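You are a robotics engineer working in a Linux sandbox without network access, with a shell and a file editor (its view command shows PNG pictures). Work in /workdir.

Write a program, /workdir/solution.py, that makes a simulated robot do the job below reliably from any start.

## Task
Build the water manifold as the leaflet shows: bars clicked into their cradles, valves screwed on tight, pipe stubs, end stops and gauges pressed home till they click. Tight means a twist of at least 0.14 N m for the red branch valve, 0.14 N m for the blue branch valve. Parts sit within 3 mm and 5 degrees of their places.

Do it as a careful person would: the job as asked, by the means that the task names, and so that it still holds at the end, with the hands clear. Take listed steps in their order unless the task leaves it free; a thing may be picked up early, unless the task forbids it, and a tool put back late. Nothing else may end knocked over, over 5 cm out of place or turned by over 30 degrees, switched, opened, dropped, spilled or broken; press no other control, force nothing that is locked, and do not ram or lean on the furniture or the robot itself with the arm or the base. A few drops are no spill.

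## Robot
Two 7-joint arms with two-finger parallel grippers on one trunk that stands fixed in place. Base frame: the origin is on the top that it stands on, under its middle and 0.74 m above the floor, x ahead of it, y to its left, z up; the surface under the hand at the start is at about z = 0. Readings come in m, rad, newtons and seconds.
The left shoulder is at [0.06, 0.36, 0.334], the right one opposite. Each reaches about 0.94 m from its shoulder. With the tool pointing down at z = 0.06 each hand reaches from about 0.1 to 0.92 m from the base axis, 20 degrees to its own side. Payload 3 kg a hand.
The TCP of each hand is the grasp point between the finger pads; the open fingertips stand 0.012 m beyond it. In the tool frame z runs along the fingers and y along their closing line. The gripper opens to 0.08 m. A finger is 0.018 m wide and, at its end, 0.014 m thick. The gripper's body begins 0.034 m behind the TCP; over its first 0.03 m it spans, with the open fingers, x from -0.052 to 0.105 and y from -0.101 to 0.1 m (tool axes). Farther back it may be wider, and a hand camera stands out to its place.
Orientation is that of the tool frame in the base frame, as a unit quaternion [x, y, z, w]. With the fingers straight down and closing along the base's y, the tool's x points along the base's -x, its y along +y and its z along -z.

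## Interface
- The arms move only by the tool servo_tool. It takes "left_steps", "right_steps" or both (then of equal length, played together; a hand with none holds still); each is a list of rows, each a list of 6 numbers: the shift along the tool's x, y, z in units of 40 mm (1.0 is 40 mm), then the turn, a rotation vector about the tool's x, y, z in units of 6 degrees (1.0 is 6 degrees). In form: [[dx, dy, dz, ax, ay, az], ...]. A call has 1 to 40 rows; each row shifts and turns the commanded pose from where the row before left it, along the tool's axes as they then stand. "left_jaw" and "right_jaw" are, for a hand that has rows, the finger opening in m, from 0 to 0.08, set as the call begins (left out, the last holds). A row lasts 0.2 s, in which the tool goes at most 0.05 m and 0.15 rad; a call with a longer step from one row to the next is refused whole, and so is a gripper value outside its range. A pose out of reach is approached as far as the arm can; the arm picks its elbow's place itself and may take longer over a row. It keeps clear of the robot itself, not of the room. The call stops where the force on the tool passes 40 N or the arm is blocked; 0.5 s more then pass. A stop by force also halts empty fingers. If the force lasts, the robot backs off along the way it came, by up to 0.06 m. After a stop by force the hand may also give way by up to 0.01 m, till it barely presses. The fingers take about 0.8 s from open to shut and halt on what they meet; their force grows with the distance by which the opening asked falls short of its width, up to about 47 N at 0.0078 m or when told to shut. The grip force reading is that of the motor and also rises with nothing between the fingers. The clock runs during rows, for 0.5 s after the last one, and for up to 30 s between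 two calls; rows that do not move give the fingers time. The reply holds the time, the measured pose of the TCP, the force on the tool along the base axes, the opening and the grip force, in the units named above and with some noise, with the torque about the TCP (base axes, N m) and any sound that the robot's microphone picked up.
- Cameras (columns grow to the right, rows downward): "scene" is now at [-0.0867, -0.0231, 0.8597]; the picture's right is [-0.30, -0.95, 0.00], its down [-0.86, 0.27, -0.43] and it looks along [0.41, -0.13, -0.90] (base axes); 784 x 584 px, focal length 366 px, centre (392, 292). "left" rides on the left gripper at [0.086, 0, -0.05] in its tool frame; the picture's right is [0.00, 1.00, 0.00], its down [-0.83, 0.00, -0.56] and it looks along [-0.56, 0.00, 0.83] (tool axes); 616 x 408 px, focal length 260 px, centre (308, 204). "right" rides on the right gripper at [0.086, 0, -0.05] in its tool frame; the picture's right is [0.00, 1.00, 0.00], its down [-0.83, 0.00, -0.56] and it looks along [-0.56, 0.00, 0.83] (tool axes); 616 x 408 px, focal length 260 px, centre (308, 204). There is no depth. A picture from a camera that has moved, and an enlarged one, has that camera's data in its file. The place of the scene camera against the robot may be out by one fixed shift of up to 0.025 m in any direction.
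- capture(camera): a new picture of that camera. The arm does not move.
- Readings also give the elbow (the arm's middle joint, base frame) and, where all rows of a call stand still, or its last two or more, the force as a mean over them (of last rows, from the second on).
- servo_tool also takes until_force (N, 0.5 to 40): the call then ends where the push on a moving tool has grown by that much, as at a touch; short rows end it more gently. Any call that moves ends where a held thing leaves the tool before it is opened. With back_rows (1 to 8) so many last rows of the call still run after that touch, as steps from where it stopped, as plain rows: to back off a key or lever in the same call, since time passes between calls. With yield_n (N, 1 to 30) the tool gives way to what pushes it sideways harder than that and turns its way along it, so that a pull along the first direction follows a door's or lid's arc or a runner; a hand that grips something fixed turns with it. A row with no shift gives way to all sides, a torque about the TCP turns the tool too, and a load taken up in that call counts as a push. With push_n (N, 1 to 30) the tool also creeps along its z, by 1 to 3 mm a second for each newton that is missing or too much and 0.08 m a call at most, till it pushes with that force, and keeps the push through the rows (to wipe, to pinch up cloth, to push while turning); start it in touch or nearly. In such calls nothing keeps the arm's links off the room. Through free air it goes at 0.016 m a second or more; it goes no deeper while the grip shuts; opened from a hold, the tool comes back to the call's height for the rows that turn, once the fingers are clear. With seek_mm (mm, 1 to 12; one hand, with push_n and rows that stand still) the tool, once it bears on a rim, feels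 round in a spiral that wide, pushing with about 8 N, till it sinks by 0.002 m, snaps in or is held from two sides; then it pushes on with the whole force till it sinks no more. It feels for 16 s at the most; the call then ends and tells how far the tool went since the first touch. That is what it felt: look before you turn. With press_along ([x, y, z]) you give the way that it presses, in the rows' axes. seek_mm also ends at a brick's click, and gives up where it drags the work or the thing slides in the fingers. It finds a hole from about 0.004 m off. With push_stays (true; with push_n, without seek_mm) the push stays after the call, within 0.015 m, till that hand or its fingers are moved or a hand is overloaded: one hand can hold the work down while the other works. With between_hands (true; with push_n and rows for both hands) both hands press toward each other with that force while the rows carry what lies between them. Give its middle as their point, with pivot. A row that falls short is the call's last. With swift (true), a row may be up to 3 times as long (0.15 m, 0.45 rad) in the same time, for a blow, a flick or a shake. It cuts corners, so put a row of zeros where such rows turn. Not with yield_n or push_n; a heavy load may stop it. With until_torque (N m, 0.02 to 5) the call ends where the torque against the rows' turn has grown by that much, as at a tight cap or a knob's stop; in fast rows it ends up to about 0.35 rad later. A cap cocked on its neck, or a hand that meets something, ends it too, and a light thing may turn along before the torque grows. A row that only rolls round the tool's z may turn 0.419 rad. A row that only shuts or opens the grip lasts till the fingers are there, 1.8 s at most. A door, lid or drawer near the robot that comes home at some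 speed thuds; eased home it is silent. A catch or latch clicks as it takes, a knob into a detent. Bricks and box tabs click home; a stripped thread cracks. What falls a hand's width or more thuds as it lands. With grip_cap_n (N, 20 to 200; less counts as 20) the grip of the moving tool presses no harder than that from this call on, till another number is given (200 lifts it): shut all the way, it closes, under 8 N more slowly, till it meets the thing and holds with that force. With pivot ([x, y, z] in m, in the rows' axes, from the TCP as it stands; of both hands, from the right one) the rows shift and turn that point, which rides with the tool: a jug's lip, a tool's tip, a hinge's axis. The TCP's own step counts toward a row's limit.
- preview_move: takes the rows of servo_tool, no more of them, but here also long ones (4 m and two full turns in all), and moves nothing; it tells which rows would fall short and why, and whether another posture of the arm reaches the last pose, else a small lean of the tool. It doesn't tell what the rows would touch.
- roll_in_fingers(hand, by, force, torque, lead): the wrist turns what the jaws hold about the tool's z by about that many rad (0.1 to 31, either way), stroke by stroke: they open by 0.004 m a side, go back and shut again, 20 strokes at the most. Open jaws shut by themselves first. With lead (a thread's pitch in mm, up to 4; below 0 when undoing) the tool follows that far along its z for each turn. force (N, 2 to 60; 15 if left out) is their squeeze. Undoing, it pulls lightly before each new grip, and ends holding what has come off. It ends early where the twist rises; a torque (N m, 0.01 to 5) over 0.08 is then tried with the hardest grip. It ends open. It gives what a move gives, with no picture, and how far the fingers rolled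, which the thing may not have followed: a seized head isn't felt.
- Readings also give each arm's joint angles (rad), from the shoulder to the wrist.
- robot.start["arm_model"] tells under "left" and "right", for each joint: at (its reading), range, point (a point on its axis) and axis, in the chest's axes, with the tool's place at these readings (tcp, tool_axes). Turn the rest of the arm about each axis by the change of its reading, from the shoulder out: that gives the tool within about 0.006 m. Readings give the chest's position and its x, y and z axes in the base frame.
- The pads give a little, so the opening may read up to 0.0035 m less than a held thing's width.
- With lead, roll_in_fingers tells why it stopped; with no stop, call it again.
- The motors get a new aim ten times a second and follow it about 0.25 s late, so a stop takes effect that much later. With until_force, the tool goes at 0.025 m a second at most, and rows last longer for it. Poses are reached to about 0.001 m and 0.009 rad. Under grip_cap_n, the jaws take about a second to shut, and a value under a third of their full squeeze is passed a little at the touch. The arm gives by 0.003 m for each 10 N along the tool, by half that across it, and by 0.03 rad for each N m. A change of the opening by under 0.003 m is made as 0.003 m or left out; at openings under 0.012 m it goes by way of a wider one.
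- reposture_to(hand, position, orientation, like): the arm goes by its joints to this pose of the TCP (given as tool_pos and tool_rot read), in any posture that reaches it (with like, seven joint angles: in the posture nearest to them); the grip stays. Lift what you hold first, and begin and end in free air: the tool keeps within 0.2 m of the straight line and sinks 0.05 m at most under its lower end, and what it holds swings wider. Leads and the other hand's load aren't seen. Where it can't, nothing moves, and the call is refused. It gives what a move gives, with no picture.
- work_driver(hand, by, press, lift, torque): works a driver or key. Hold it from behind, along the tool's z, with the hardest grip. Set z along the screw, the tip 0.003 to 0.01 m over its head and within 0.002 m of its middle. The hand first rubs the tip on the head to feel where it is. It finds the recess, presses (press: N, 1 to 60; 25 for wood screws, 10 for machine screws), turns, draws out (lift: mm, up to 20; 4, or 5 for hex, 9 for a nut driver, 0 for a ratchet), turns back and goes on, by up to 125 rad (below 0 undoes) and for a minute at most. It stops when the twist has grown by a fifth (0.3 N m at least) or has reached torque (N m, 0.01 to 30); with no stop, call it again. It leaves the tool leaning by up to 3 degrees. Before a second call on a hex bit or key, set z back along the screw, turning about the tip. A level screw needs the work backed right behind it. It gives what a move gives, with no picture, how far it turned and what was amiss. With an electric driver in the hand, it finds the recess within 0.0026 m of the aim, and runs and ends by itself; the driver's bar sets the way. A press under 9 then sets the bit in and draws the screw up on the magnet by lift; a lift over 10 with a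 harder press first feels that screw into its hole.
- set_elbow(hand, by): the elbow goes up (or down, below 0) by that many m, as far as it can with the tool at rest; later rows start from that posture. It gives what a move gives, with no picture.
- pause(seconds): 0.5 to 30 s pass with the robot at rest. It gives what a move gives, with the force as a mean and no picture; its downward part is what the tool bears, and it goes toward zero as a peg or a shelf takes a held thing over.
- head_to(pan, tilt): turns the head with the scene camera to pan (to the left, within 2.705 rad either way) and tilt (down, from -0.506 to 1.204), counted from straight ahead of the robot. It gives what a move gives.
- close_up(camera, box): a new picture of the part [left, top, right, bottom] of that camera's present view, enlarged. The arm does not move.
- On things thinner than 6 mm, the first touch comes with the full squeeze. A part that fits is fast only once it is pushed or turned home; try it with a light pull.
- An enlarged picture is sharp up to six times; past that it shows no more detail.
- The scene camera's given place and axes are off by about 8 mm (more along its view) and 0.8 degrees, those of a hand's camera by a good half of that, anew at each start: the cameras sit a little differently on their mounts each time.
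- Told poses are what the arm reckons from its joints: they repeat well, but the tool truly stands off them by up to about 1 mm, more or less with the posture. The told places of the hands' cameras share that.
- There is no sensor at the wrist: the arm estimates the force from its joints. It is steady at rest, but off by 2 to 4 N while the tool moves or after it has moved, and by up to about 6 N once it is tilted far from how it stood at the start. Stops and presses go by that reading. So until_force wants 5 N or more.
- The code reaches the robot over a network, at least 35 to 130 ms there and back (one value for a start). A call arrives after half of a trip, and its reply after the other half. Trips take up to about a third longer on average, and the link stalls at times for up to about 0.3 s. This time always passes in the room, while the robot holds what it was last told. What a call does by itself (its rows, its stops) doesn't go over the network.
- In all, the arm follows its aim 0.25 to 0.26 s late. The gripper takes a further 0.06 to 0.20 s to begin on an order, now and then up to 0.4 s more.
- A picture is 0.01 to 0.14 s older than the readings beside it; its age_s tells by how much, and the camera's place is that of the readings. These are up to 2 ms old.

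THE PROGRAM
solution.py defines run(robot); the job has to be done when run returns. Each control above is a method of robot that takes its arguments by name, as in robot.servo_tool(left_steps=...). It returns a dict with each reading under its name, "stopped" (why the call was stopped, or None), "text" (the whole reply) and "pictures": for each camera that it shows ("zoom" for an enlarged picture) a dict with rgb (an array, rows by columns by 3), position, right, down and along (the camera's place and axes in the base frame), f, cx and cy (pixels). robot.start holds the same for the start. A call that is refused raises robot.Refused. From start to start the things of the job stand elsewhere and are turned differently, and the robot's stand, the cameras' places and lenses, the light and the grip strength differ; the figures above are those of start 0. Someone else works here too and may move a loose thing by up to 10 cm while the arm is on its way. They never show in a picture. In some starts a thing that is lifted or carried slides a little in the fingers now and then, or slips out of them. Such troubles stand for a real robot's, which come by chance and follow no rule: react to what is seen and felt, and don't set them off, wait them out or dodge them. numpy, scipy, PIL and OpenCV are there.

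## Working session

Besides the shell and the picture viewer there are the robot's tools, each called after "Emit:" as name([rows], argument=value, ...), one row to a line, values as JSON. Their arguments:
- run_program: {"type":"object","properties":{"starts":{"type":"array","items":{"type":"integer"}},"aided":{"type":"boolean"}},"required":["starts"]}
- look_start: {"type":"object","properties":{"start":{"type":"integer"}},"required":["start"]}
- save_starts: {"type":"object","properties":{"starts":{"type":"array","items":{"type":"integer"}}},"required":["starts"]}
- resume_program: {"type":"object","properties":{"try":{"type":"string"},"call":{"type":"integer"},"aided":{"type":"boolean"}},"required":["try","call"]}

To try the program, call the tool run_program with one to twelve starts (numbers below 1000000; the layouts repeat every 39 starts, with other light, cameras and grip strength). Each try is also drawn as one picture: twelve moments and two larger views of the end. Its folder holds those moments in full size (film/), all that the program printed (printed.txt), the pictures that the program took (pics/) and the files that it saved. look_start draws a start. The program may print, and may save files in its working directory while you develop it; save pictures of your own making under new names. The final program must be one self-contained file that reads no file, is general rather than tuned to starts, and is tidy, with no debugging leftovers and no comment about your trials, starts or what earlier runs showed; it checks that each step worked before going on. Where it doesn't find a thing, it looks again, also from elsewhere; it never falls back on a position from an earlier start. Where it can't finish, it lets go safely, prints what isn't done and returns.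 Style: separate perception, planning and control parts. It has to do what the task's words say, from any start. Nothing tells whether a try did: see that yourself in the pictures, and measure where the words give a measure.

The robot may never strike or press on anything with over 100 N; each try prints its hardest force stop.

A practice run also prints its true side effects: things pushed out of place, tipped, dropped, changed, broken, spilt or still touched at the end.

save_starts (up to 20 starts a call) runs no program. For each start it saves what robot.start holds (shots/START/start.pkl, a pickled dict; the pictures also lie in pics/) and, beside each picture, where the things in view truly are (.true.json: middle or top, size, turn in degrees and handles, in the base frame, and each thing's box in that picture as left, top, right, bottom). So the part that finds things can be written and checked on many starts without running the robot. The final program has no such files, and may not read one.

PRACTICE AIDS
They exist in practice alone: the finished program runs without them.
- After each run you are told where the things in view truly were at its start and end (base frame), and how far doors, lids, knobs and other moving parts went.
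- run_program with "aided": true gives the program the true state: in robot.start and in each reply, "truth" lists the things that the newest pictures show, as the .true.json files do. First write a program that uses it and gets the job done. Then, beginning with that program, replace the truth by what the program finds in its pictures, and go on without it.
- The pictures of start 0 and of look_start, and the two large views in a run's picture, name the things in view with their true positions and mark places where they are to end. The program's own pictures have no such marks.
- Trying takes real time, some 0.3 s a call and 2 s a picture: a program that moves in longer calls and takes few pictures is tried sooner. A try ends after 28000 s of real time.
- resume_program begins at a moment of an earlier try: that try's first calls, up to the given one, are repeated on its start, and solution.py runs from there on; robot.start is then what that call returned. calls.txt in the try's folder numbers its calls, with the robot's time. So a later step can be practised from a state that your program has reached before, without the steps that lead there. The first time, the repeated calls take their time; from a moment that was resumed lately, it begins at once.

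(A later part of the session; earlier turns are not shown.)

```bash
cd /workdir; cat src/40_kin.py src/42_room.py src/44_station.py src/46_grasp.py
```

```text
# ======================================================================================
# Planning: the arms
# ======================================================================================

def angle_about(axis, u, v):
    """The turn about the axis that brings u to v."""
    dot = (u * v).sum(-1) - (u @ axis) * (v @ axis)
    return np.arctan2(np.cross(u, v) @ axis, dot)


def two_turns(a, b, u, v, side):
    """Angles with rot(a) rot(b) u = v for crossing axes, and whether they exist."""
    c = a @ b
    alpha = (c * (u @ b) - v @ a) / (c * c - 1)
    beta = (c * (v @ a) - u @ b) / (c * c - 1)
    rest = ((u * u).sum(-1) - alpha ** 2 - beta ** 2 - 2 * alpha * beta * c) / (1 - c * c)
    gamma = side * np.sqrt(np.maximum(rest, 0))
    z = alpha[..., None] * a + beta[..., None] * b + gamma[..., None] * np.cross(a, b)
    return angle_about(a, z, v), angle_about(b, u, z), rest > 0


# Balls that cover the right arm standing straight up: link, place from the shoulder, radius (mm).
# The left arm is its mirror image.
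ARM_BALLS = np.array([
    (0, 0, -75, 0, 60), (0, 0, -30, 0, 60), (0, 0, -30, -60, 58), (0, 0, 0, -120, 58),
    (1, 0, 30, 0, 60), (1, 0, 75, 0, 60), (1, 0, 30, 60, 58), (1, 0, 0, 120, 58), (1, 0, 0, 170, 58),
    (2, 0, 0, 220, 60), (2, 35, 25, 272, 60), (2, 82, 60, 316, 56), (2, 82, 20, 316, 56),
    (3, 82, -20, 316, 56), (3, 82, -60, 316, 56), (3, 35, -25, 360, 60), (3, 0, 0, 385, 62), (3, 0, 0, 430, 60),
    (4, 0, 0, 475, 60), (4, 0, 45, 520, 52), (4, 0, 80, 570, 40), (4, 0, 90, 615, 40), (4, 0, 90, 655, 42),
    (4, 0, 85, 700, 54), (4, 0, 45, 700, 54),
    (5, 0, -8, 700, 56), (5, 45, 0, 705, 56), (5, 88, 0, 735, 52), (5, 88, 0, 690, 50)])
# Balls in the tool's frame: the last link, then the hand, which only the other arm takes for balls.
WRIST_BALLS = np.array([(0, 0, -160, 48), (0, 0, -130, 48), (0, -68, -126, 27), (0, 72, -118, 14)])
HAND_BALLS = np.array([(0, y, -70, 50) for y in (-70, 0, 70)] + [(85, 0, -70, 32), (0, 35, -10, 32), (0, -35, -10, 32)])
UPRIGHT = np.array([0, 0, 0, 0, 0, np.pi, 0])
PARKED = np.array([-0.9, -0.9, 0.0, 2.5, 0.0, 1.5, 0.0])


class Arm:
    """Kinematics of one arm, from the model that the robot gives."""

    def __init__(self, start, hand):
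        model = start["arm_model"][hand]
        chest = frame(np.array(start["chest axes"]).T, start["chest position"])
        self.hand, self.side = hand, 1 if hand == "left" else -1
        self.rest = np.array(model["at"])
        self.low, self.high = np.array(model["range"]).T
        self.points = carry(chest, model["point"])
        self.axes = unit(np.array(model["axis"]) @ chest[:3, :3].T)
        axes = Rotation.from_matrix(np.array(model["tool_axes"]).T).as_matrix()
        self.tool = chest @ frame(axes, model["tcp"])
        self.shoulder = self.points[0]
        self.foot = self.shoulder * (1, 1, 0)
        upright, on_tool = self.links(UPRIGHT), np.concatenate([WRIST_BALLS, HAND_BALLS]) * MM
        mirror = (1, -self.side, 1)
        self.ball_links = np.r_[ARM_BALLS[:, 0], np.full(len(on_tool), 6)]
        self.ball_radii = np.r_[ARM_BALLS[:, 4] * MM, on_tool[:, 3]]
        places = self.shoulder + ARM_BALLS[:, 1:4] * mirror * MM
        self.ball_places = np.r_[[carry(inverse(upright[link]), p) for link, p in zip(ARM_BALLS[:, 0], places)],
                                 carry(self.tool, on_tool[:, :3] * mirror)]

    def links(self, q):
        """How each of the seven links stands moved from the model's posture."""
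        q = np.asarray(q, float)
        T, out = np.eye(4), []
        for i in range(7):
            T = T @ spin(self.axes[i], q[..., i] - self.rest[i], self.points[i])
            out.append(T)
        return out

    def tool_pose(self, q):
        return self.links(q)[-1] @ self.tool

    def balls(self, q):
        """Middles and radii of the balls that cover the arm."""
        middles = [carry(T, self.ball_places[self.ball_links == k]) for k, T in enumerate(self.links(q))]
        middles = np.concatenate(middles, -2)
        return np.concatenate([middles, np.broadcast_to(self.ball_radii[:, None], middles[..., :1].shape)], -1)

    def follow(self, q, poses):
        """Postures near a stack of given ones for nearby tool poses, and whether they reach them."""
        for _ in range(4):
            links = self.links(q)
            tool = links[-1] @ self.tool
            miss = np.c_[poses[:, :3, 3] - tool[:, :3, 3],
                         0.3 * rotvec(poses[:, :3, :3] @ np.swapaxes(tool[:, :3, :3], 1, 2))]
            axes = np.stack([T[:, :3, :3] @ a for T, a in zip(links, self.axes)], 1)
            points = np.stack([carry(T, p) for T, p in zip(links, self.points)], 1)
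            Jt = np.concatenate([np.cross(axes, tool[:, None, :3, 3] - points), 0.3 * axes], -1)
            free = np.clip(np.minimum(q - self.low, self.high - q) / 0.15, 0.02, 1)[..., None] * Jt
            step = (free @ np.linalg.solve(np.swapaxes(Jt, 1, 2) @ free + 1e-5 * np.eye(6), miss[..., None]))[..., 0]
            q = np.clip(q + step.clip(-0.3, 0.3), self.low, self.high)
        return q, np.linalg.norm(miss, axis=1) < 0.5 * MM

    def postures(self, poses, last_joint=None):
        """All postures for a stack of tool poses, the last joint sampled: (pose index, q)."""
        a, p = self.axes, self.points
        shoulder, wrist = p[0], p[4]
        if last_joint is None:
            last_joint = np.linspace(self.low[6] + 0.05, self.high[6] - 0.05, 48)
        t7 = np.broadcast_to(last_joint - self.rest[6], (len(poses), np.shape(last_joint)[-1]))
        G = (poses @ inverse(self.tool))[:, None] @ spin(a[6], -t7, p[6])
        index = np.repeat(np.arange(len(poses)), t7.shape[1])
        G, t7 = G.reshape(-1, 4, 4), t7.ravel()
        u, v = wrist - p[3], shoulder - p[3]
        ru, rv = np.linalg.norm(np.cross(u, a[3])), np.linalg.norm(np.cross(v, a[3]))
        span = ((carry(G, wrist) - shoulder) ** 2).sum(-1) - ((u - v) @ a[3]) ** 2
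        cosine = (ru ** 2 + rv ** 2 - span) / (2 * ru * rv)
        t4 = angle_about(a[3], u, v) - np.arccos(np.clip(cosine, -1, 1))
        t4 = self.within_range(t4, 3)
        keep = (np.abs(cosine) < 1) & (t4 + self.rest[3] < self.high[3])
        index, G, t4, t7 = index[keep], G[keep], t4[keep], t7[keep]
        seen_from_forearm = carry(spin(a[3], -t4, p[3]), shoulder) - wrist
        seen_from_hand = carry(inverse(G), shoulder) - wrist
        found = []
        for wrist_side in (1, -1):
            t5, t6, real = two_turns(a[4], a[5], seen_from_hand, seen_from_forearm, wrist_side)
            R = G[:, :3, :3] @ rot(a[5], -t6) @ rot(a[4], -t5) @ rot(a[3], -t4)
            for shoulder_side in (1, -1):
                t1, t2, _ = two_turns(a[0], a[1], a[2], R @ a[2], shoulder_side)
                t3 = angle_about(a[2], a[3], rot(a[1], -t2) @ rot(a[0], -t1) @ R @ a[3])
                t = self.within_range(np.stack([t1, t2, t3, t4, t5, t6, t7], -1), slice(None))
                ok = real & (t + self.rest < self.high).all(-1)
                found.append((index[ok], t[ok] + self.rest))
        return np.concatenate([f[0] for f in found]), np.concatenate([f[1] for f in found])

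    def within_range(self, turn, joint):
        floor = self.low[joint] - self.rest[joint]
        return (turn - floor) % (2 * np.pi) + floor

    def margin(self, q):
        return np.minimum(q - self.low, self.high - q).min(-1)

    def strain(self, q):
        """How awkward postures are: near joint ends, stretched, or with the elbow swung round."""
        room = np.minimum(q - self.low, self.high - q)
        near_ends = (np.maximum(1 - room / (0.4, 0.3, 0.4, 0.2, 0.4, 0.3, 0.5), 0) ** 2).sum(-1)
        stretched = np.maximum(1 - q[..., 3], 0) ** 2
        return 3 * near_ends + 8 * stretched + 0.35 * q[..., 2] ** 2 + 0.25 * q[..., 4] ** 2


# ======================================================================================
# Planning: free ways for an arm
# ======================================================================================

AMPLE = 30 * MM  # more clearance than this is not worked out
LINK_MARGIN = 12 * MM  # the links keep this much farther off than the hand


@dataclass
class Load:
    """What a hand is like on a way: its opening, and the thing in it with its pose in the tool's frame."""
    opening: float
    thing: Thing = None
    hold: np.ndarray = None

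    def shape(self):
        return hand_shape(round(self.opening / MM))

    def points(self):
        points = self.thing.shape.points
        return carry(self.hold, points[::1 + len(points) // 300])


class Room:
    """What one arm has to keep clear of."""

    def __init__(self, arm, things, other_balls, bench):
        self.arm, self.other_balls, self.bench = arm, other_balls, bench
        self.points = np.concatenate([t.points for t in things])
        self.tree = KDTree(self.points)

    def hand_clearance(self, tools, load):
        """Room between the hand and the things, and between the hand and the bench, for each pose."""
        corners = carry(tools, load.shape.corners)
        low, high = corners.min(1) - AMPLE, corners.max(1) + AMPLE
        points = self.points[((self.points > low.min(0)) & (self.points < high.max(0))).all(1)]
        free = np.full(len(tools), AMPLE)
        for k, T in enumerate(tools):
            near = points[((points > low[k]) & (points < high[k])).all(1)]
            near = (near - T[:3, 3]) @ T[:3, :3]
            near = near[(np.abs(near - load.shape.middle) < np.ptp(load.shape.corners, axis=0) / 2 + AMPLE).all(1)]
            if len(near):
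                free[k] = min(AMPLE, load.shape.distance(near).min())
        return free, corners[..., 2].min(1)

    def nearest(self, points, limit=AMPLE):
        return np.minimum(self.tree.query(points, distance_upper_bound=limit)[0], limit)

    def link_clearance(self, q, load):
        """Room round the links, and between the hand and the robot, less the links' margin."""
        balls, tools = self.arm.balls(q), self.arm.tool_pose(q)
        links = balls[:, :-len(HAND_BALLS)]
        far = links[:, self.arm.ball_links[:links.shape[1]] >= 2]
        free = (self.nearest(far[..., :3], 0.11) - far[..., 3]).min(1)
        (_, y0), (x1, y1) = self.bench
        outer = balls[:, self.arm.ball_links >= 2]
        x, y, z, r = np.moveaxis(outer, -1, 0)
        beside = np.maximum(np.minimum(y1 + 0.1 - y, y - y0 + 0.1), np.minimum(z - 0.35, y - y0 + 0.33))
        free = np.minimum.reduce([free, (np.minimum(x1 + 0.02 - x, beside) - r).min(1), (far[..., 2] - far[..., 3]).min(1)])
        trunk = balls[:, self.arm.ball_links <= 1]
        wrist = links[:, len(ARM_BALLS) - 6:]
        other = np.broadcast_to(self.other_balls, (len(q),) + self.other_balls.shape)
        for ours, theirs in ((wrist, trunk), (links, other)):
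            apart = np.linalg.norm(ours[:, :, None, :3] - theirs[:, None, :, :3], axis=-1)
            free = np.minimum(free, (apart - ours[:, :, None, 3] - theirs[:, None, :, 3]).min((1, 2)))
        rest = np.concatenate([trunk, other], 1)
        middles = (rest[..., :3] - tools[:, None, :3, 3]) @ tools[:, :3, :3]
        apart = load.shape.distance(middles.reshape(-1, 3)).reshape(len(q), -1) - 0.85 * rest[..., 3]
        if load.thing:
            held = load.thing.shape.distance(carry(inverse(load.hold), middles.reshape(-1, 3)))
            apart = np.minimum(apart, held.reshape(len(q), -1) - rest[..., 3])
        return np.minimum(free, apart.min(1)) - LINK_MARGIN

    def clearance(self, q, load):
        tools = self.arm.tool_pose(q)
        free = [*self.hand_clearance(tools, load), self.link_clearance(q, load)]
        if load.thing:
            points = carry(tools, load.points)
            free += [self.nearest(points).min(1) - 2 * MM, points[..., 2].min(1)]
        return np.minimum.reduce(free)


class Router:
    """Finds a way in joint space that keeps well clear, save near its two ends."""
    WANTED = 24 * MM

    def __init__(self, room, load, start, goal):
        self.room, self.arm, self.load, self.start, self.goal = room, room.arm, load, start, goal
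        ends = np.array([start, goal])
        self.end_tools = self.arm.tool_pose(ends)
        self.end_free = room.clearance(ends, load) - 2 * MM
        self.most_tilt = max(np.arccos(-self.end_tools[:, 2, 2].clip(-1, 1)).max() + 0.3, 1.2)
        self.known = {}

    def steps(self, a, b):
        n = int(np.abs(b - a) @ (0.7, 0.7, 0.5, 0.5, 0.25, 0.25, 0.13) / 0.016) + 2
        return a + np.linspace(0, 1, n)[:, None] * (b - a)

    def free(self, a, b):
        key = a.tobytes() + b.tobytes()
            q = self.steps(a, b)
            self.known[key] = self.all_free(q[len(q) // 2 % 5::5]) and self.all_free(q)

    def all_free(self, q):
        tools = self.arm.tool_pose(q)
        from_ends = np.linalg.norm(tools[:, None, :3, 3] - self.end_tools[:, :3, 3], axis=-1)
        wanted = np.minimum((self.end_free + 0.15 * np.maximum(from_ends - 0.05, 0)).min(1), self.WANTED)
        if self.load.thing:
            over_bench = within(tools[:, :3, 3], self.room.bench)
            if not over_bench.all() or np.arccos(-tools[:, 2, 2].clip(-1, 1)).max() > self.most_tilt:
                return False
        return bool((self.room.clearance(q, self.load) >= wanted).all())

    def ladder(self, q):
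        """A posture, and the same with the tool raised ever higher."""
        rungs, tool = [q], self.arm.tool_pose(q)
        for height in (0.04, 0.08, 0.13, 0.19, 0.26):
            rungs.append(self.arm.follow(rungs[-1][None], raised(tool, height)[None])[0][0])
            if not self.free(rungs[-2], rungs[-1]):
                return rungs[:-1]
        return rungs

    def route(self):
        """Postures from the start to the goal, or None."""
        if self.free(self.start, self.goal):
            return [self.start, self.goal]
        up, down = self.ladder(self.start), self.ladder(self.goal)
        pairs = sorted(itertools.product(range(len(up)), range(len(down))), key=lambda p: sum(p) + max(p))
        for i, j in pairs:
            if self.free(up[i], down[j]):
                return self.shorten(up[:i + 1] + down[j::-1])
        for i, j in pairs[::3]:
            middle = (up[i] + down[j]) / 2
            for q2, q4 in ((0.0, 2.3), (-0.4, 2.3), (-0.6, 2.0)):
                via = np.array([middle[0], q2, 0, q4, 0, np.pi - q4 - q2, middle[6]])
                if self.free(up[i], via) and self.free(via, down[j]):
                    return self.shorten(up[:i + 1] + [via] + down[j::-1])
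        return self.grow(up, down)

    def grow(self, up, down):
        """Grows a random tree from each end till the two meet."""
        random = np.random.default_rng(0)
        trees = [[ladder[:k + 1] for k in range(len(ladder))] for ladder in (up, down)]
        for k in range(500):
            ours, theirs = trees[k % 2], trees[1 - k % 2]
            share = random.random(7)
            aim = share * self.start + (1 - share) * self.goal + random.normal(0, 0.6, 7)
            aim = aim.clip(self.arm.low + 0.05, self.arm.high - 0.05)
            path = min(ours, key=lambda p: np.linalg.norm(p[-1] - aim))
            q = path[-1] + (aim - path[-1]) * min(1, random.uniform(0.2, 1) / np.linalg.norm(aim - path[-1]))
            if self.free(path[-1], q):
                ours.append(path + [q])
                other = min(theirs, key=lambda p: np.linalg.norm(p[-1] - q))
                if self.free(q, other[-1]):
                    whole = ours[-1] + other[::-1]
                    return self.shorten(whole[::-1] if k % 2 else whole)
        return None

    def shorten(self, path):
        short, k = [path[0]], 0
        while k < len(path) - 1:
            k = next(j for j in range(len(path) - 1, k, -1) if j == k + 1 or self.free(path[k], path[j]))
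            short.append(path[k])
        return short


# ======================================================================================
# Planning: where a hand can work
# ======================================================================================

@dataclass
class Station:
    """A tool pose to work at, with the posture from which the hand comes straight down to it."""
    hand: str
    tool: np.ndarray
    lift: float
    posture: np.ndarray
    cost: float

    @property
    def hover(self):
        return raised(self.tool, self.lift)


def crowding(room, tools, load, lift, least=2 * MM):
    """What it costs to bring the hand down to these poses past the things; inf where it can't."""
    cost = np.zeros(len(tools))
    for height in np.r_[0, np.arange(0.02, lift + 0.019, 0.02)]:
        ok = np.flatnonzero(np.isfinite(cost))
        if len(ok):
            free, over_bench = room.hand_clearance(raised(tools[ok], height), load)
            tight = np.where((free > least) & (over_bench > 1.2 * MM), 5 * np.exp(-(free - 2 * MM) / (4 * MM)), np.inf)
            cost[ok] = np.maximum(cost[ok], tight)
    return cost


def stations(room, tools, load, lift, now):
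    """The best station for each tool pose, or None; `now` is the arm's present posture."""
    arm, best = room.arm, [None] * len(tools)
    costs = crowding(room, tools, load, lift)
    usable = np.flatnonzero(np.isfinite(costs))
    if not len(usable):
        return best
    index, q = arm.postures(tools[usable])
    keep = arm.margin(q) > 0.03
    index, q = usable[index[keep]], q[keep]
    travel = 0.03 * ((q - now) ** 2 @ (2, 2, 2, 1, 1, 1, 0.3))
    order = np.lexsort((arm.strain(q) + travel, index))
    index, q, travel = index[order], q[order], travel[order]
    rank = np.arange(len(index)) - np.searchsorted(index, index)
    for first, last in ((0, 2), (2, 8), (8, 32)):
        chosen = np.flatnonzero((rank >= first) & (rank < last) & np.array([b is None for b in best])[index])
        posture, worst = q[chosen], np.zeros(len(chosen))
        for height in np.linspace(0, lift, int(lift / 0.03) + 2):
            if not len(chosen):
                break
            posture, reached = arm.follow(posture, raised(tools[index[chosen]], height))
            free = room.link_clearance(posture, load)
            worst = np.maximum(worst, arm.strain(posture) + 3 * np.exp(-np.maximum(free, 0) / (10 * MM)))
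            ok = reached & (arm.margin(posture) > 0.02) & (free > 0)
            chosen, posture, worst = chosen[ok], posture[ok], worst[ok]
        for k, p, cost in zip(index[chosen], posture, worst + travel[chosen] + costs[index[chosen]]):
            if best[k] is None or cost < best[k].cost:
                best[k] = Station(arm.hand, tools[k], lift, p, cost)
    return best


def cheapest(options):
    return min((o for o in options if o is not None), key=lambda o: o.cost, default=None)


# ======================================================================================
# Planning: ways to take hold
# ======================================================================================

# How high on a part's axis the TCP lies when it takes the part from above, and the width there.
TOP_GRIPS = {"bar": (41.5 * MM, 20 * MM), "valve": (57 * MM, 24.5 * MM), "short stub": (60 * MM, 16 * MM),
             "long stub": (90 * MM, 16 * MM), "end stop": (18 * MM, 24.8 * MM), "gauge": (33 * MM, 42 * MM)}
LEANS = np.array([0, 15, -15, 30, -30, 45]) * DEG
RIGHTING_LEANS = np.array([44, 39, 48, -28, -23, -31]) * DEG
TIP_GAP = 2.2 * MM  # the fingertips keep this far above what a thing rests on


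@dataclass
class Grasp:
    """A tool pose in which a hand takes a thing as it rests."""
    tool: np.ndarray
    width: float
    cost: float
    lifts: bool = True  # if not, it is only good for sliding the thing
    hold: np.ndarray = None  # the thing's pose in the tool's frame, once the pads have squared it

    @property
    def opening(self):
        return min(self.width + 13 * MM, 80 * MM)


def standing(thing):
    return bool(thing.axis[2] > 0.9)


def finger_reach(lean):
    """How far the fingertips of a leaning hand stand below its TCP, and beside it."""
    c, s = np.cos(lean), abs(np.sin(lean))
    return 12 * MM * c + 9 * MM * s, 12 * MM * s + 9 * MM * c


def grasp_at(place, floor, yaw, lean, width, cost):
    """A grasp with the hand leant toward the yaw (which lifts its camera) and its fingertips above a floor."""
    height = max(place[2], floor + finger_reach(lean)[0] + TIP_GAP)
    return Grasp(frame(pointing_down(yaw) @ rot(EY, lean), (*place[:2], height)), width, cost)


def grasps_from_above(thing, floor):
    """Grasps of the upper end of a thing that stands on either end."""
    height, width = TOP_GRIPS[thing.kind]
    leans, cost = LEANS, 0.0
    if thing.kind == "bar":
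        floor, cost = floor + BAR_TOP - 0.5 * MM, 3.0
    elif not standing(thing):
        height, width = 5 * MM, 30 * MM if thing.kind == "valve" else 24.8 * MM
        leans = np.r_[LEANS, 50 * DEG, 58 * DEG]
    place = carry(thing.pose, height * EZ)
    return [grasp_at(place, floor, yaw, lean, width, cost + 5 * abs(lean)) for lean in leans for yaw in ALL_ROUND]


def grasps_across(thing, floor, place, width, direction, cost):
    """Grasps whose fingers close square to a direction."""
    return [grasp_at(carry(thing.pose, place), floor, heading(direction) + turn, lean, width, cost + 5 * abs(lean))
            for turn in (0, np.pi) for lean in LEANS]


def righting_grasps(thing, floor):
    """Grasps of a lying thing's top end, leant so that a quarter turn of the hand stands it up."""
    height, width = TOP_GRIPS[thing.kind]
    found = []
    for lean in RIGHTING_LEANS:
        beside = finger_reach(lean)[1]
        along = {"bar": BAR_TOP + 2 * MM + beside, "valve": 45.8 * MM + beside, "end stop": 22 * MM}.get(thing.kind, height)
        found.append(grasp_at(carry(thing.pose, along * EZ), floor, heading(thing.axis) + np.pi * (lean < 0), lean,
                              width, 4 * abs(lean - (44 if lean > 0 else -28) * DEG) + (lean < 0)))
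    return found


def bar_grasps(bar, floor):
    found = grasps_from_above(bar, floor) if standing(bar) else righting_grasps(bar, floor)
    for x in np.array([0, 20, -20, 40, -40, 55, -55, 80, -80, 103, -103]) * MM:
        from_stud = abs((x + STUD_PITCH / 2) % STUD_PITCH - STUD_PITCH / 2)
        width = STUD_TOP if from_stud < 12 * MM and not standing(bar) else BAR_TOP
        place = (x, 0, 18 * MM if standing(bar) else width / 2)
        if standing(bar) or not 5 * MM < from_stud < 22 * MM:
            for grasp in grasps_across(bar, floor, place, width, bar.pose[:3, 0], min(abs(x) / 0.028, 2.5) ** 2):
                grasp.lifts = abs(x) < 0.06
                found.append(grasp)
    return found


def lying_grasps(thing, floor):
    height, width = TOP_GRIPS[thing.kind]
    length = thing.shape.corners[:, 2].max()
    found = righting_grasps(thing, floor)
    place = (0, 0, height if thing.kind in ("valve", "gauge") else length / 2)
    found += grasps_across(thing, floor, place, width, thing.axis, 1)
    if thing.kind == "valve":
        found += grasps_across(thing, floor, (0, 0, 1.5 * MM), 31 * MM, thing.axis, 2)
        if abs(thing.pose[2, 0]) < 0.3:
            found += grasps_across(thing, floor, (5.6 * MM, 0, 28 * MM), 37 * MM, thing.axis, 1)
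    sideways = np.cross(thing.axis, EZ)
    for aside in (0, 4 * MM, -4 * MM) if length < 72 * MM else ():
        place = length / 2 * EZ + aside * sideways @ thing.pose[:3, :3]
        found += grasps_across(thing, floor, place, length, sideways, 1.5 + 200 * abs(aside))
    return found


def grasps(thing):
    """All the ways to take a thing, whatever stands round it."""
    ways = bar_grasps if thing.kind == "bar" else grasps_from_above if abs(thing.axis[2]) > 0.8 else lying_grasps
    found = ways(thing, thing.points[:, 2].min())
    for grasp in found:
        hold = inverse(grasp.tool) @ thing.pose
        axis = hold[:3, 2]
        grasp.hold = turn_onto(axis, axis * (EY if abs(axis[1]) > 0.7 else 1 - EY)) @ hold
    return found
```

```bash
cd /workdir; cat src/48_plan.py src/60_body.py
```

```text
# ======================================================================================
# Planning: the leaflet's steps, and the moves that take a part to its place
# ======================================================================================

# How far each part's lower end lies under the rim of what it goes on, when it is home.
DEPTHS = {"bar": 15.5 * MM, "valve": STUD_TOP - BAR_TOP, "short stub": 20 * MM, "long stub": 20 * MM,
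          "end stop": 19.5 * MM, "gauge": 19.5 * MM}
PICK_LIFT = 0.07


@dataclass(eq=False)
class Place:
    """Where a part belongs, on which other place, and how far that step has got."""
    part: Thing
    base: "Place" = None
    done: bool = False

    @property
    def goals(self):
        """The poses that are as good as the part's own."""
        turns = {"bar": (0, np.pi), "valve": (0,)}.get(self.part.kind, ALL_ROUND)
        return self.part.pose @ spin(EZ, np.array(turns))


def leaflet_steps(board):
    """The places in the leaflet's order; the long stubs go at opposite ends of the two rows."""
    places = []

    def add(kind, colour, pose, base):
        places.append(Place(Thing(kind, colour, pose), base))
        return places[-1]
    for colour, x in reversed(ROWS.items()):
        bar = add("bar", colour, board.pose @ shift(x, 0, CRADLE_FLOOR) @ spin(EZ, np.pi / 2), None)
        for k in (-1, 0, 1):
            valve = add("valve", colour, bar.part.pose @ shift(k * STUD_PITCH, 0, BAR_TOP) @ spin(EZ, np.pi / 2), bar)
            kind = "long stub" if k == (1 if colour == RED else -1) else "short stub"
            stub = add(kind, colour, valve.part.pose @ shift(z=VALVE_TOP - DEPTHS[kind]), valve)
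            cap = ("gauge", WHITE) if kind == "long stub" else ("end stop", BRASS)
            add(*cap, stub.part.pose @ shift(z=LENGTHS[kind] - DEPTHS[cap[0]]), stub)
    return sorted(places, key=lambda p: list(DEPTHS).index(p.part.kind))


@dataclass
class Move:
    """One hand takes a thing and leaves it in a new pose; `way` is "mount", "carry" or "slide"."""
    thing: Thing
    grasp: Grasp
    pick: Station
    drop: Station
    way: str

    def __post_init__(self):
        self.hand = self.pick.hand
        self.target = self.drop.tool @ self.grasp.hold
        self.cost = self.grasp.cost + self.pick.cost + self.drop.cost


def lean_of(tools):
    return np.arccos(np.clip(-tools[..., 2, 2], -1, 1))


def unreadiness(pose):
    """How many quarter turns it takes to stand a thing up."""
    return int(pose[2, 2] < 0.8) + int(pose[2, 2] < -0.8)


def varied(moves, count=3):
    """The best few of some moves that differ in where or how they leave a thing."""
    found = []
    for move in sorted(moves, key=lambda m: m.cost):
        if len(found) < count and all(np.dot(gap(move.target, m.target), (12, 0.7)) > 1 for m in found):
            found.append(move)
    return found


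def rested(thing, grasp, righted):
    """The tool pose that sets a thing down on the origin, turned toward upright or as it was; None if none does."""
    thing = Thing(thing.kind, thing.colour, grasp.tool @ grasp.hold)
    if not righted:
        turn = turn_onto(thing.pose[:3, :3] @ at_rest(thing.kind, thing.pose, 0)[2, :3], EZ)
    elif thing.axis[2] < -0.8:
        turn = spin(grasp.tool[:3, 1], -80 * DEG * np.sign(grasp.tool[2, 0]))
    else:
        turn = turn_onto(thing.axis, EZ)
    closing = (turn @ grasp.tool)[:3, 1]
    if abs(closing[2]) > 0.1:
        if righted:
            return None
        turn = turn_onto(closing, closing * (1 - EZ)) @ turn  # the thing rolls into its rest by itself
    turn = spin(EZ, -heading((turn @ grasp.tool)[:3, 1])) @ turn
    tool, bottom = turn @ grasp.tool, carry(turn, thing.points)[:, 2].min()
    fall = max(bottom + TIP_GAP - carry(tool, Load(grasp.opening).shape.corners)[:, 2].min(), 0)
    stands = thing.kind != "end stop" and not unreadiness(turn @ thing.pose)
    if fall > (1 if stands else 6) * MM or lean_of(tool) > 70 * DEG:
        return None
    return shift(*-carry(turn, thing.middle)[:2], fall - bottom) @ tool


class Workspace:
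    """What one hand can do with one thing among the others."""

    def __init__(self, planner, hand, thing, others):
        self.planner, self.hand, self.thing, self.others = planner, hand, thing, others
        self.room = planner.room(hand, others)

    def picks(self):
        """The grasps that the hand can get to, with their stations, the best first."""
        room, found = self.planner.room(self.hand, self.others + [self.thing]), []
        for opening, group in itertools.groupby(sorted(grasps(self.thing), key=lambda g: g.width), lambda g: g.opening):
            group = list(group)
            found += zip(group, self.planner.stations(room, [g.tool for g in group], opening, PICK_LIFT))
        return sorted((p for p in found if p[1]), key=lambda p: p[0].cost + p[1].cost)

    def moves(self, options, lift, way):
        """Moves for a list of options, each a grasp, its station, the tool pose to end in, and a cost."""
        found = []
        for opening in {option[0].opening for option in options}:
            group = [option for option in options if option[0].opening == opening]
            drops = self.planner.stations(self.room, [option[2] for option in group], opening, lift)
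            for (grasp, pick, _, cost), drop in zip(group, drops):
                if drop:
                    drop.cost += cost
                    found.append(Move(self.thing, grasp, pick, drop, way))
        return found

    def mountings(self, place, most_lean):
        options = [(grasp, pick, tool, 5 * lean_of(tool)) for grasp, pick in self.picks if grasp.lifts
                   for tool in place.goals @ inverse(grasp.hold)
                   if lean_of(tool) < most_lean and abs(tool[2, 1]) < 0.1]
        return sorted(self.moves(options[:150], DEPTHS[self.thing.kind] + 0.03, "mount"), key=lambda m: m.cost)[:2]

    def spots(self, fitters, count=8):
        """Open places in easy reach of this arm and of one that goes on from there, with their costs."""
        def stretch(arm):
            return ((np.linalg.norm(grid - arm.foot[:2], axis=1) - 0.45) / 0.2) ** 2
        scene = self.planner.scene
        grid = np.stack(np.meshgrid(*(np.arange(a, b, 0.02) for a, b in zip(*scene.bench))), -1).reshape(-1, 2)
        grid = grid[within(grid, scene.bench, 0.09) & (grid[:, 0] > 0.17)]
        free = KDTree(self.room.points[:, :2]).query(grid)[0]
        cost = 4 * np.exp(-(free - 0.04) / 0.04) + np.linalg.norm(grid - self.thing.middle[:2], axis=1)
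        cost += stretch(self.room.arm) + np.min([stretch(arm) for arm in fitters or [self.room.arm]], axis=0)
        cost[free < 0.04] = np.inf
        found = []
        while len(found) < count and np.isfinite(cost.min()):
            found.append((np.r_[grid[cost.argmin()], 0], cost.min()))
            cost[np.linalg.norm(grid - found[-1][0][:2], axis=1) < 0.09] = np.inf
        if self.thing.kind == "bar" and fitters:
            found += [(carry(scene.board.pose, (0, y, BOARD_TOP)), 2.0) for y in (0, 0.04, -0.04)]
        return found

    def set_downs(self, righted, fitters):
        rests = [(grasp, pick, rested(self.thing, grasp, righted)) for grasp, pick in self.picks if grasp.lifts]
        rests = [(*r, 15 * max(lean_of(r[2]) - 56 * DEG, 0)) for r in rests if r[2] is not None]
        options, spots = [], self.spots(fitters) if rests else []
        for grasp, pick, rest, steep in sorted(rests, key=lambda r: r[0].cost + r[1].cost + r[3])[:4]:
            points = Load(grasp.opening, self.thing, grasp.hold).points
            for (spot, cost), yaw in itertools.product(spots, ALL_ROUND[::2]):
                tool = shift(*spot) @ spin(EZ, yaw) @ rest
                placed = carry(tool, points)
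                free = self.room.nearest(placed[placed[:, 2] > spot[2] * 2.2], 0.06).min()
                if free > 0.012 and within(placed, self.room.bench, 0.04).all():
                    options.append((grasp, pick, tool, steep + cost + 2 * np.exp(-(free - 0.012) / 0.015)))
        return varied(self.moves(options, 0.05, "carry"))

    def slides(self):
        """Moves that pull the thing along the bench into the open."""
        options, arm = [], self.room.arm
        for grasp, pick in self.picks[:2]:
            load = Load(grasp.width, self.thing, grasp.hold)
            low = pick.posture[None]
            for height in np.linspace(PICK_LIFT, 0, 4):
                low, _ = arm.follow(low, raised(grasp.tool, height)[None])
            steps = np.array([(d * flat(a), turn) for d in (0.05, 0.1, 0.16) for a in ALL_ROUND[::2]
                              for turn in (0, 0.5, -0.5)], dtype=object)
            offsets, turns = np.stack(steps[:, 0]), steps[:, 1].astype(float)
            q, ok = np.repeat(low, len(steps), 0), np.ones(len(steps), bool)
            least = min(self.room.nearest(self.thing.points).min() - 1 * MM, 6 * MM)
            for share in np.linspace(0, 1, 13)[1:]:
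                tools = frame(p=share * offsets) @ spin(EZ, share * turns, grasp.tool[:3, 3]) @ grasp.tool
                q, reached = arm.follow(q, tools)
                points = carry(tools, load.points)
                free = self.room.nearest(points).min(1)
                ok &= reached & (arm.margin(q) > 0.02) & (self.room.link_clearance(q, load) > 0) & (free > least)
                ok &= (self.room.hand_clearance(tools, load)[0] > 2 * MM) & within(points, self.room.bench, 0.02).all(1)
            options += [(grasp, pick, tool, 4 * np.exp(-room / 0.015)) for tool, room in zip(tools[ok], free[ok])]
        return varied(self.moves(options, 0.05, "slide"), 4)

    def passable(self, move):
        """Whether the thing can be taken from the one station to the other."""
        load = Load(move.grasp.width, move.thing, move.grasp.hold)
        return move.way == "slide" or Router(self.room, load, move.pick.posture, move.drop.posture).route() is not None


class Planner:
    """Chooses the next move from what is known of the room."""

    def __init__(self, arms, scene, posture_of):
        self.arms, self.scene, self.posture_of = arms, scene, posture_of
        self.shunned = []  # stations that did not work out

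    def room(self, hand, things):
        return Room(self.arms[hand], things, self.arms[other(hand)].balls(PARKED), self.scene.bench)

    def stations(self, room, tools, opening, lift):
        """Stations for some tool poses; those near ones that did not work out cost more."""
        found = stations(room, np.array(tools).reshape(-1, 4, 4), Load(opening), lift, self.posture_of(room.arm.hand))
        for station, bad in itertools.product(filter(None, found), self.shunned):
            distance, angle = gap(station.tool, bad.tool)
            station.cost += 3 * (station.hand == bad.hand and distance < 0.03 and angle < 0.5)
        return found

    def over(self, point, others, opening, lift=0.05):
        """For each hand, its stations that point straight down at a point."""
        tools = frame(pointing_down(ALL_ROUND), point)
        return {hand: list(filter(None, self.stations(self.room(hand, others), tools, opening, lift))) for hand in HANDS}

    def fitters(self, place, others):
        """The arms that can work at a place."""
        found = self.over(carry(place.part.pose, TOP_GRIPS[place.part.kind][0] * EZ), others, 0.04)
        return [self.arms[hand] for hand in HANDS if len(found[hand]) > 3]

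    def plan(self, thing, place, others, spare, patience=None):
        """The first move of a thing's way to its place, with up to `spare` moves that only shift it.

        Without a place, the thing is just put out of the way.
        """
        spaces = {hand: Workspace(self, hand, thing, others) for hand in HANDS}
        patience = patience or itertools.repeat(True, 24)

        def leads_on(move, left):
            rest = at_rest(thing.kind, move.target, max(carry(move.target, thing.shape.corners)[:, 2].min(), 0))
            return next(patience, False) and self.plan(Thing(thing.kind, thing.colour, rest), place, others, left, patience)

        def first(moves_of, left=None):
            for move in sorted((m for space in spaces.values() for m in moves_of(space)), key=lambda m: m.cost):
                if spaces[move.hand].passable(move) and (left is None or not place or leads_on(move, left)):
                    return move
            return None
        heavy = thing.kind in ("bar", "valve")
        move = place and first(lambda space: space.mountings(place, (31 if heavy else 63) * DEG))
        if move or (standing(thing) and not spare):
            return move
        fitters = self.fitters(place, others) if place else []
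        if not standing(thing) and thing.kind not in LENGTHS:
            move = first(lambda space: space.set_downs(True, fitters), spare)
        if not move and place and thing.kind == "bar":
            move = first(lambda space: space.mountings(place, 63 * DEG))
        if not move and spare:
            move = first(lambda space: space.set_downs(False, fitters), spare - 1) or first(Workspace.slides, spare - 1)
        return move

    def next_move(self, place):
        """A move for the handiest part of the right kind, else one that clears a neighbour away."""
        parts = [t for t in self.scene.loose if (t.kind, t.colour) == (place.part.kind, place.part.colour)]
        parts.sort(key=lambda t: (not self.scene.on_board(t), unreadiness(t.pose), np.linalg.norm(t.middle - place.part.middle)))
        neighbours = [t for t in self.scene.loose if t.kind != "rack" and not t.racked and t not in parts and any(
            np.linalg.norm(t.middle - part.middle) < 0.06 + part.shape.radius + t.shape.radius for part in parts)]
        strays = list(filter(self.scene.on_board, parts))
        tries = [(t, place, spare) for group in (strays, parts[len(strays):]) for spare in (0, 1, 2) for t in group]
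        tries += [(t, None, 1) for t in parts + neighbours]
        moves = (self.plan(thing, goal, without(self.scene.things, thing), spare) for thing, goal, spare in tries)
        return next(filter(None, moves), None)

    def hemmed_in(self, places):
        """The loose parts by the board that the manifold will keep the hands from, once it has grown."""
        board, order = self.scene.board, list(DEPTHS)
        for thing in [t for t in self.scene.loose if t.kind in ("valve", "end stop", "gauge")]:
            if board.shape.distance(carry(inverse(board.pose), thing.points)).min() < 0.09:
                built = self.scene.fixed + [p.part for p in places if order.index(p.part.kind) <= order.index(thing.kind)]
                if not any(g.cost + s.cost < 8 for hand in HANDS for g, s in Workspace(self, hand, thing, built).picks):
                    yield thing


# ======================================================================================
# Control: the robot's calls
# ======================================================================================

class Setback(Exception):
    """A step did not work out, and the job may go on another way."""


class Body:
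    """Moves the arms and keeps their newest readings."""

    def __init__(self, robot):
        self.robot, self.reading, self.reply, self.sounds = robot, dict(robot.start), {}, ""
        self.arms = {hand: Arm(robot.start, hand) for hand in HANDS}

    def call(self, name, **arguments):
        self.reply = getattr(self.robot, name)(**arguments)
        self.reading.update(self.reply)
        self.sounds += str(self.reply.get("heard", ""))
        return self.reply

    def heard(self, sound):
        """Whether a sound has come since it was last asked for."""
        came, self.sounds = sound in self.sounds, self.sounds.replace(sound, "")
        return came

    def tool(self, hand):
        return frame(Rotation.from_quat(self.reading[hand + "_tool_rot"]).as_matrix(), self.reading[hand + "_tool_pos"])

    def posture(self, hand):
        return np.array(self.reading[hand + "_joint angles"])

    def width(self, hand):
        return self.reading[hand + "_gripper_width"]

    def force(self, hand):
        return np.array(self.reply.get(hand + "_mean force", self.reading[hand + "_force"]))

    def moment(self, hand):
        return np.array(self.reading[hand + "_moment"])

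    def balls(self, hand):
        return self.arms[hand].balls(self.posture(hand))

    def rest(self, seconds=0.5):
        self.call("pause", seconds=seconds)

    def rows(self, hand, poses, step, turn):
        """Servo rows through a list of poses."""
        rows, here = [], self.tool(hand)
        for goal in poses:
            distance, angle = gap(here, goal)
            for pose in between(here, goal, int(max(distance / step, angle / turn)) + 1):
                move = inverse(here) @ pose
                rows.append([*move[:3, 3] / (40 * MM), *rotvec(move[:3, :3]) / (6 * DEG)])
                here = pose
        return np.array(rows).tolist()

    def servo(self, hand, rows, jaw=None, **options):
        if jaw is not None:
            options[hand + "_jaw"] = float(jaw)
        return self.call("servo_tool", **{hand + "_steps": rows}, **options)

    def glide(self, hand, *poses, step=0.02, turn=0.1, still=0, **options):
        """Moves the tool on straight lines; tells why it was stopped, if it was."""
        rows = self.rows(hand, poses, step, turn) + [[0.0] * 6] * still
        for first in range(0, len(rows), 40):
            stopped = self.servo(hand, rows[first:first + 40], **options)["stopped"]
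            if stopped:
                return stopped
        return None

    def stay(self, hand, rows=1, **options):
        return self.servo(hand, [[0.0] * 6] * rows, **options)

    def settle(self, hand, goal):
        """Takes out what the tool still stands off a pose."""
        for _ in range(3):
            distance, angle = gap(self.tool(hand), goal)
            if (distance < 0.3 * MM and angle < 0.003) or self.glide(hand, goal, step=0.005, still=2):
                break

    def nudge(self, hand, offset):
        """Shifts the commanded pose by an offset in the base frame, and waits for the force to settle."""
        return self.glide(hand, shift(*offset) @ self.tool(hand), step=3 * MM, still=3)

    def set_jaws(self, hand, opening):
        if abs(self.width(hand) - opening) > 3 * MM:
            self.stay(hand, jaw=opening)

    def swing(self, hand, posture, tool=None, splits=2):
        """Goes by the joints to a posture; where the robot finds no way, by halves, and at last on a straight line."""
        arm = self.arms[hand]
        goal = arm.tool_pose(posture) if tool is None else tool
        try:
            reply = self.call("reposture_to", hand=hand, position=goal[:3, 3].tolist(), like=posture.tolist(),
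                              orientation=Rotation.from_matrix(goal[:3, :3]).as_quat().tolist())
        except self.robot.Refused as refusal:
            if splits:
                self.swing(hand, (self.posture(hand) + posture) / 2, None, splits - 1)
                self.swing(hand, posture, tool, splits - 1)
            elif self.glide(hand, goal, still=1) or gap(self.tool(hand), goal)[0] > 5 * MM:
                raise Setback(f"the {hand} arm can't get there") from refusal
        else:
            if reply["stopped"]:
                raise Setback(f"the {hand} arm was stopped: {reply['stopped']}")

    def travel(self, hand, route, tool=None):
        """Follows a route of postures in legs that are nearly straight for the tool."""
        arm, legs = self.arms[hand], []
        for a, b in zip(route, route[1:]):
            for n in range(1, 9):
                ends = a + np.linspace(0, 1, 2 * n + 1)[:, None] * (b - a)
                places = arm.tool_pose(ends)[:, :3, 3]
                bulge = np.linalg.norm(places[1::2] - (places[:-1:2] + places[2::2]) / 2, axis=1)
                if bulge.max() < 0.04 and np.abs(b - a)[:6].max() / n < 1.3:
                    break
            legs += list(ends[2::2])
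        for k, posture in enumerate(legs):
            self.swing(hand, posture, tool if k == len(legs) - 1 else None)

    def picture(self, hand, box=None):
        if box is None:
            return self.robot.capture(camera=hand)["pictures"][hand]
        return self.robot.close_up(camera=hand, box=[float(v) for v in box])["pictures"]["zoom"]

    def fine_picture(self, hand):
        """The whole view at twice its size, put together from four enlarged quarters."""
        h, w = np.array(self.robot.start["pictures"][hand]["rgb"].shape[:2]) / 2
        quarters = [[self.picture(hand, (x, y, x + w, y + h)) for x in (0, w)] for y in (0, h)]
        return {**quarters[0][0], "rgb": np.vstack([np.hstack([q["rgb"] for q in row]) for row in quarters])}
```

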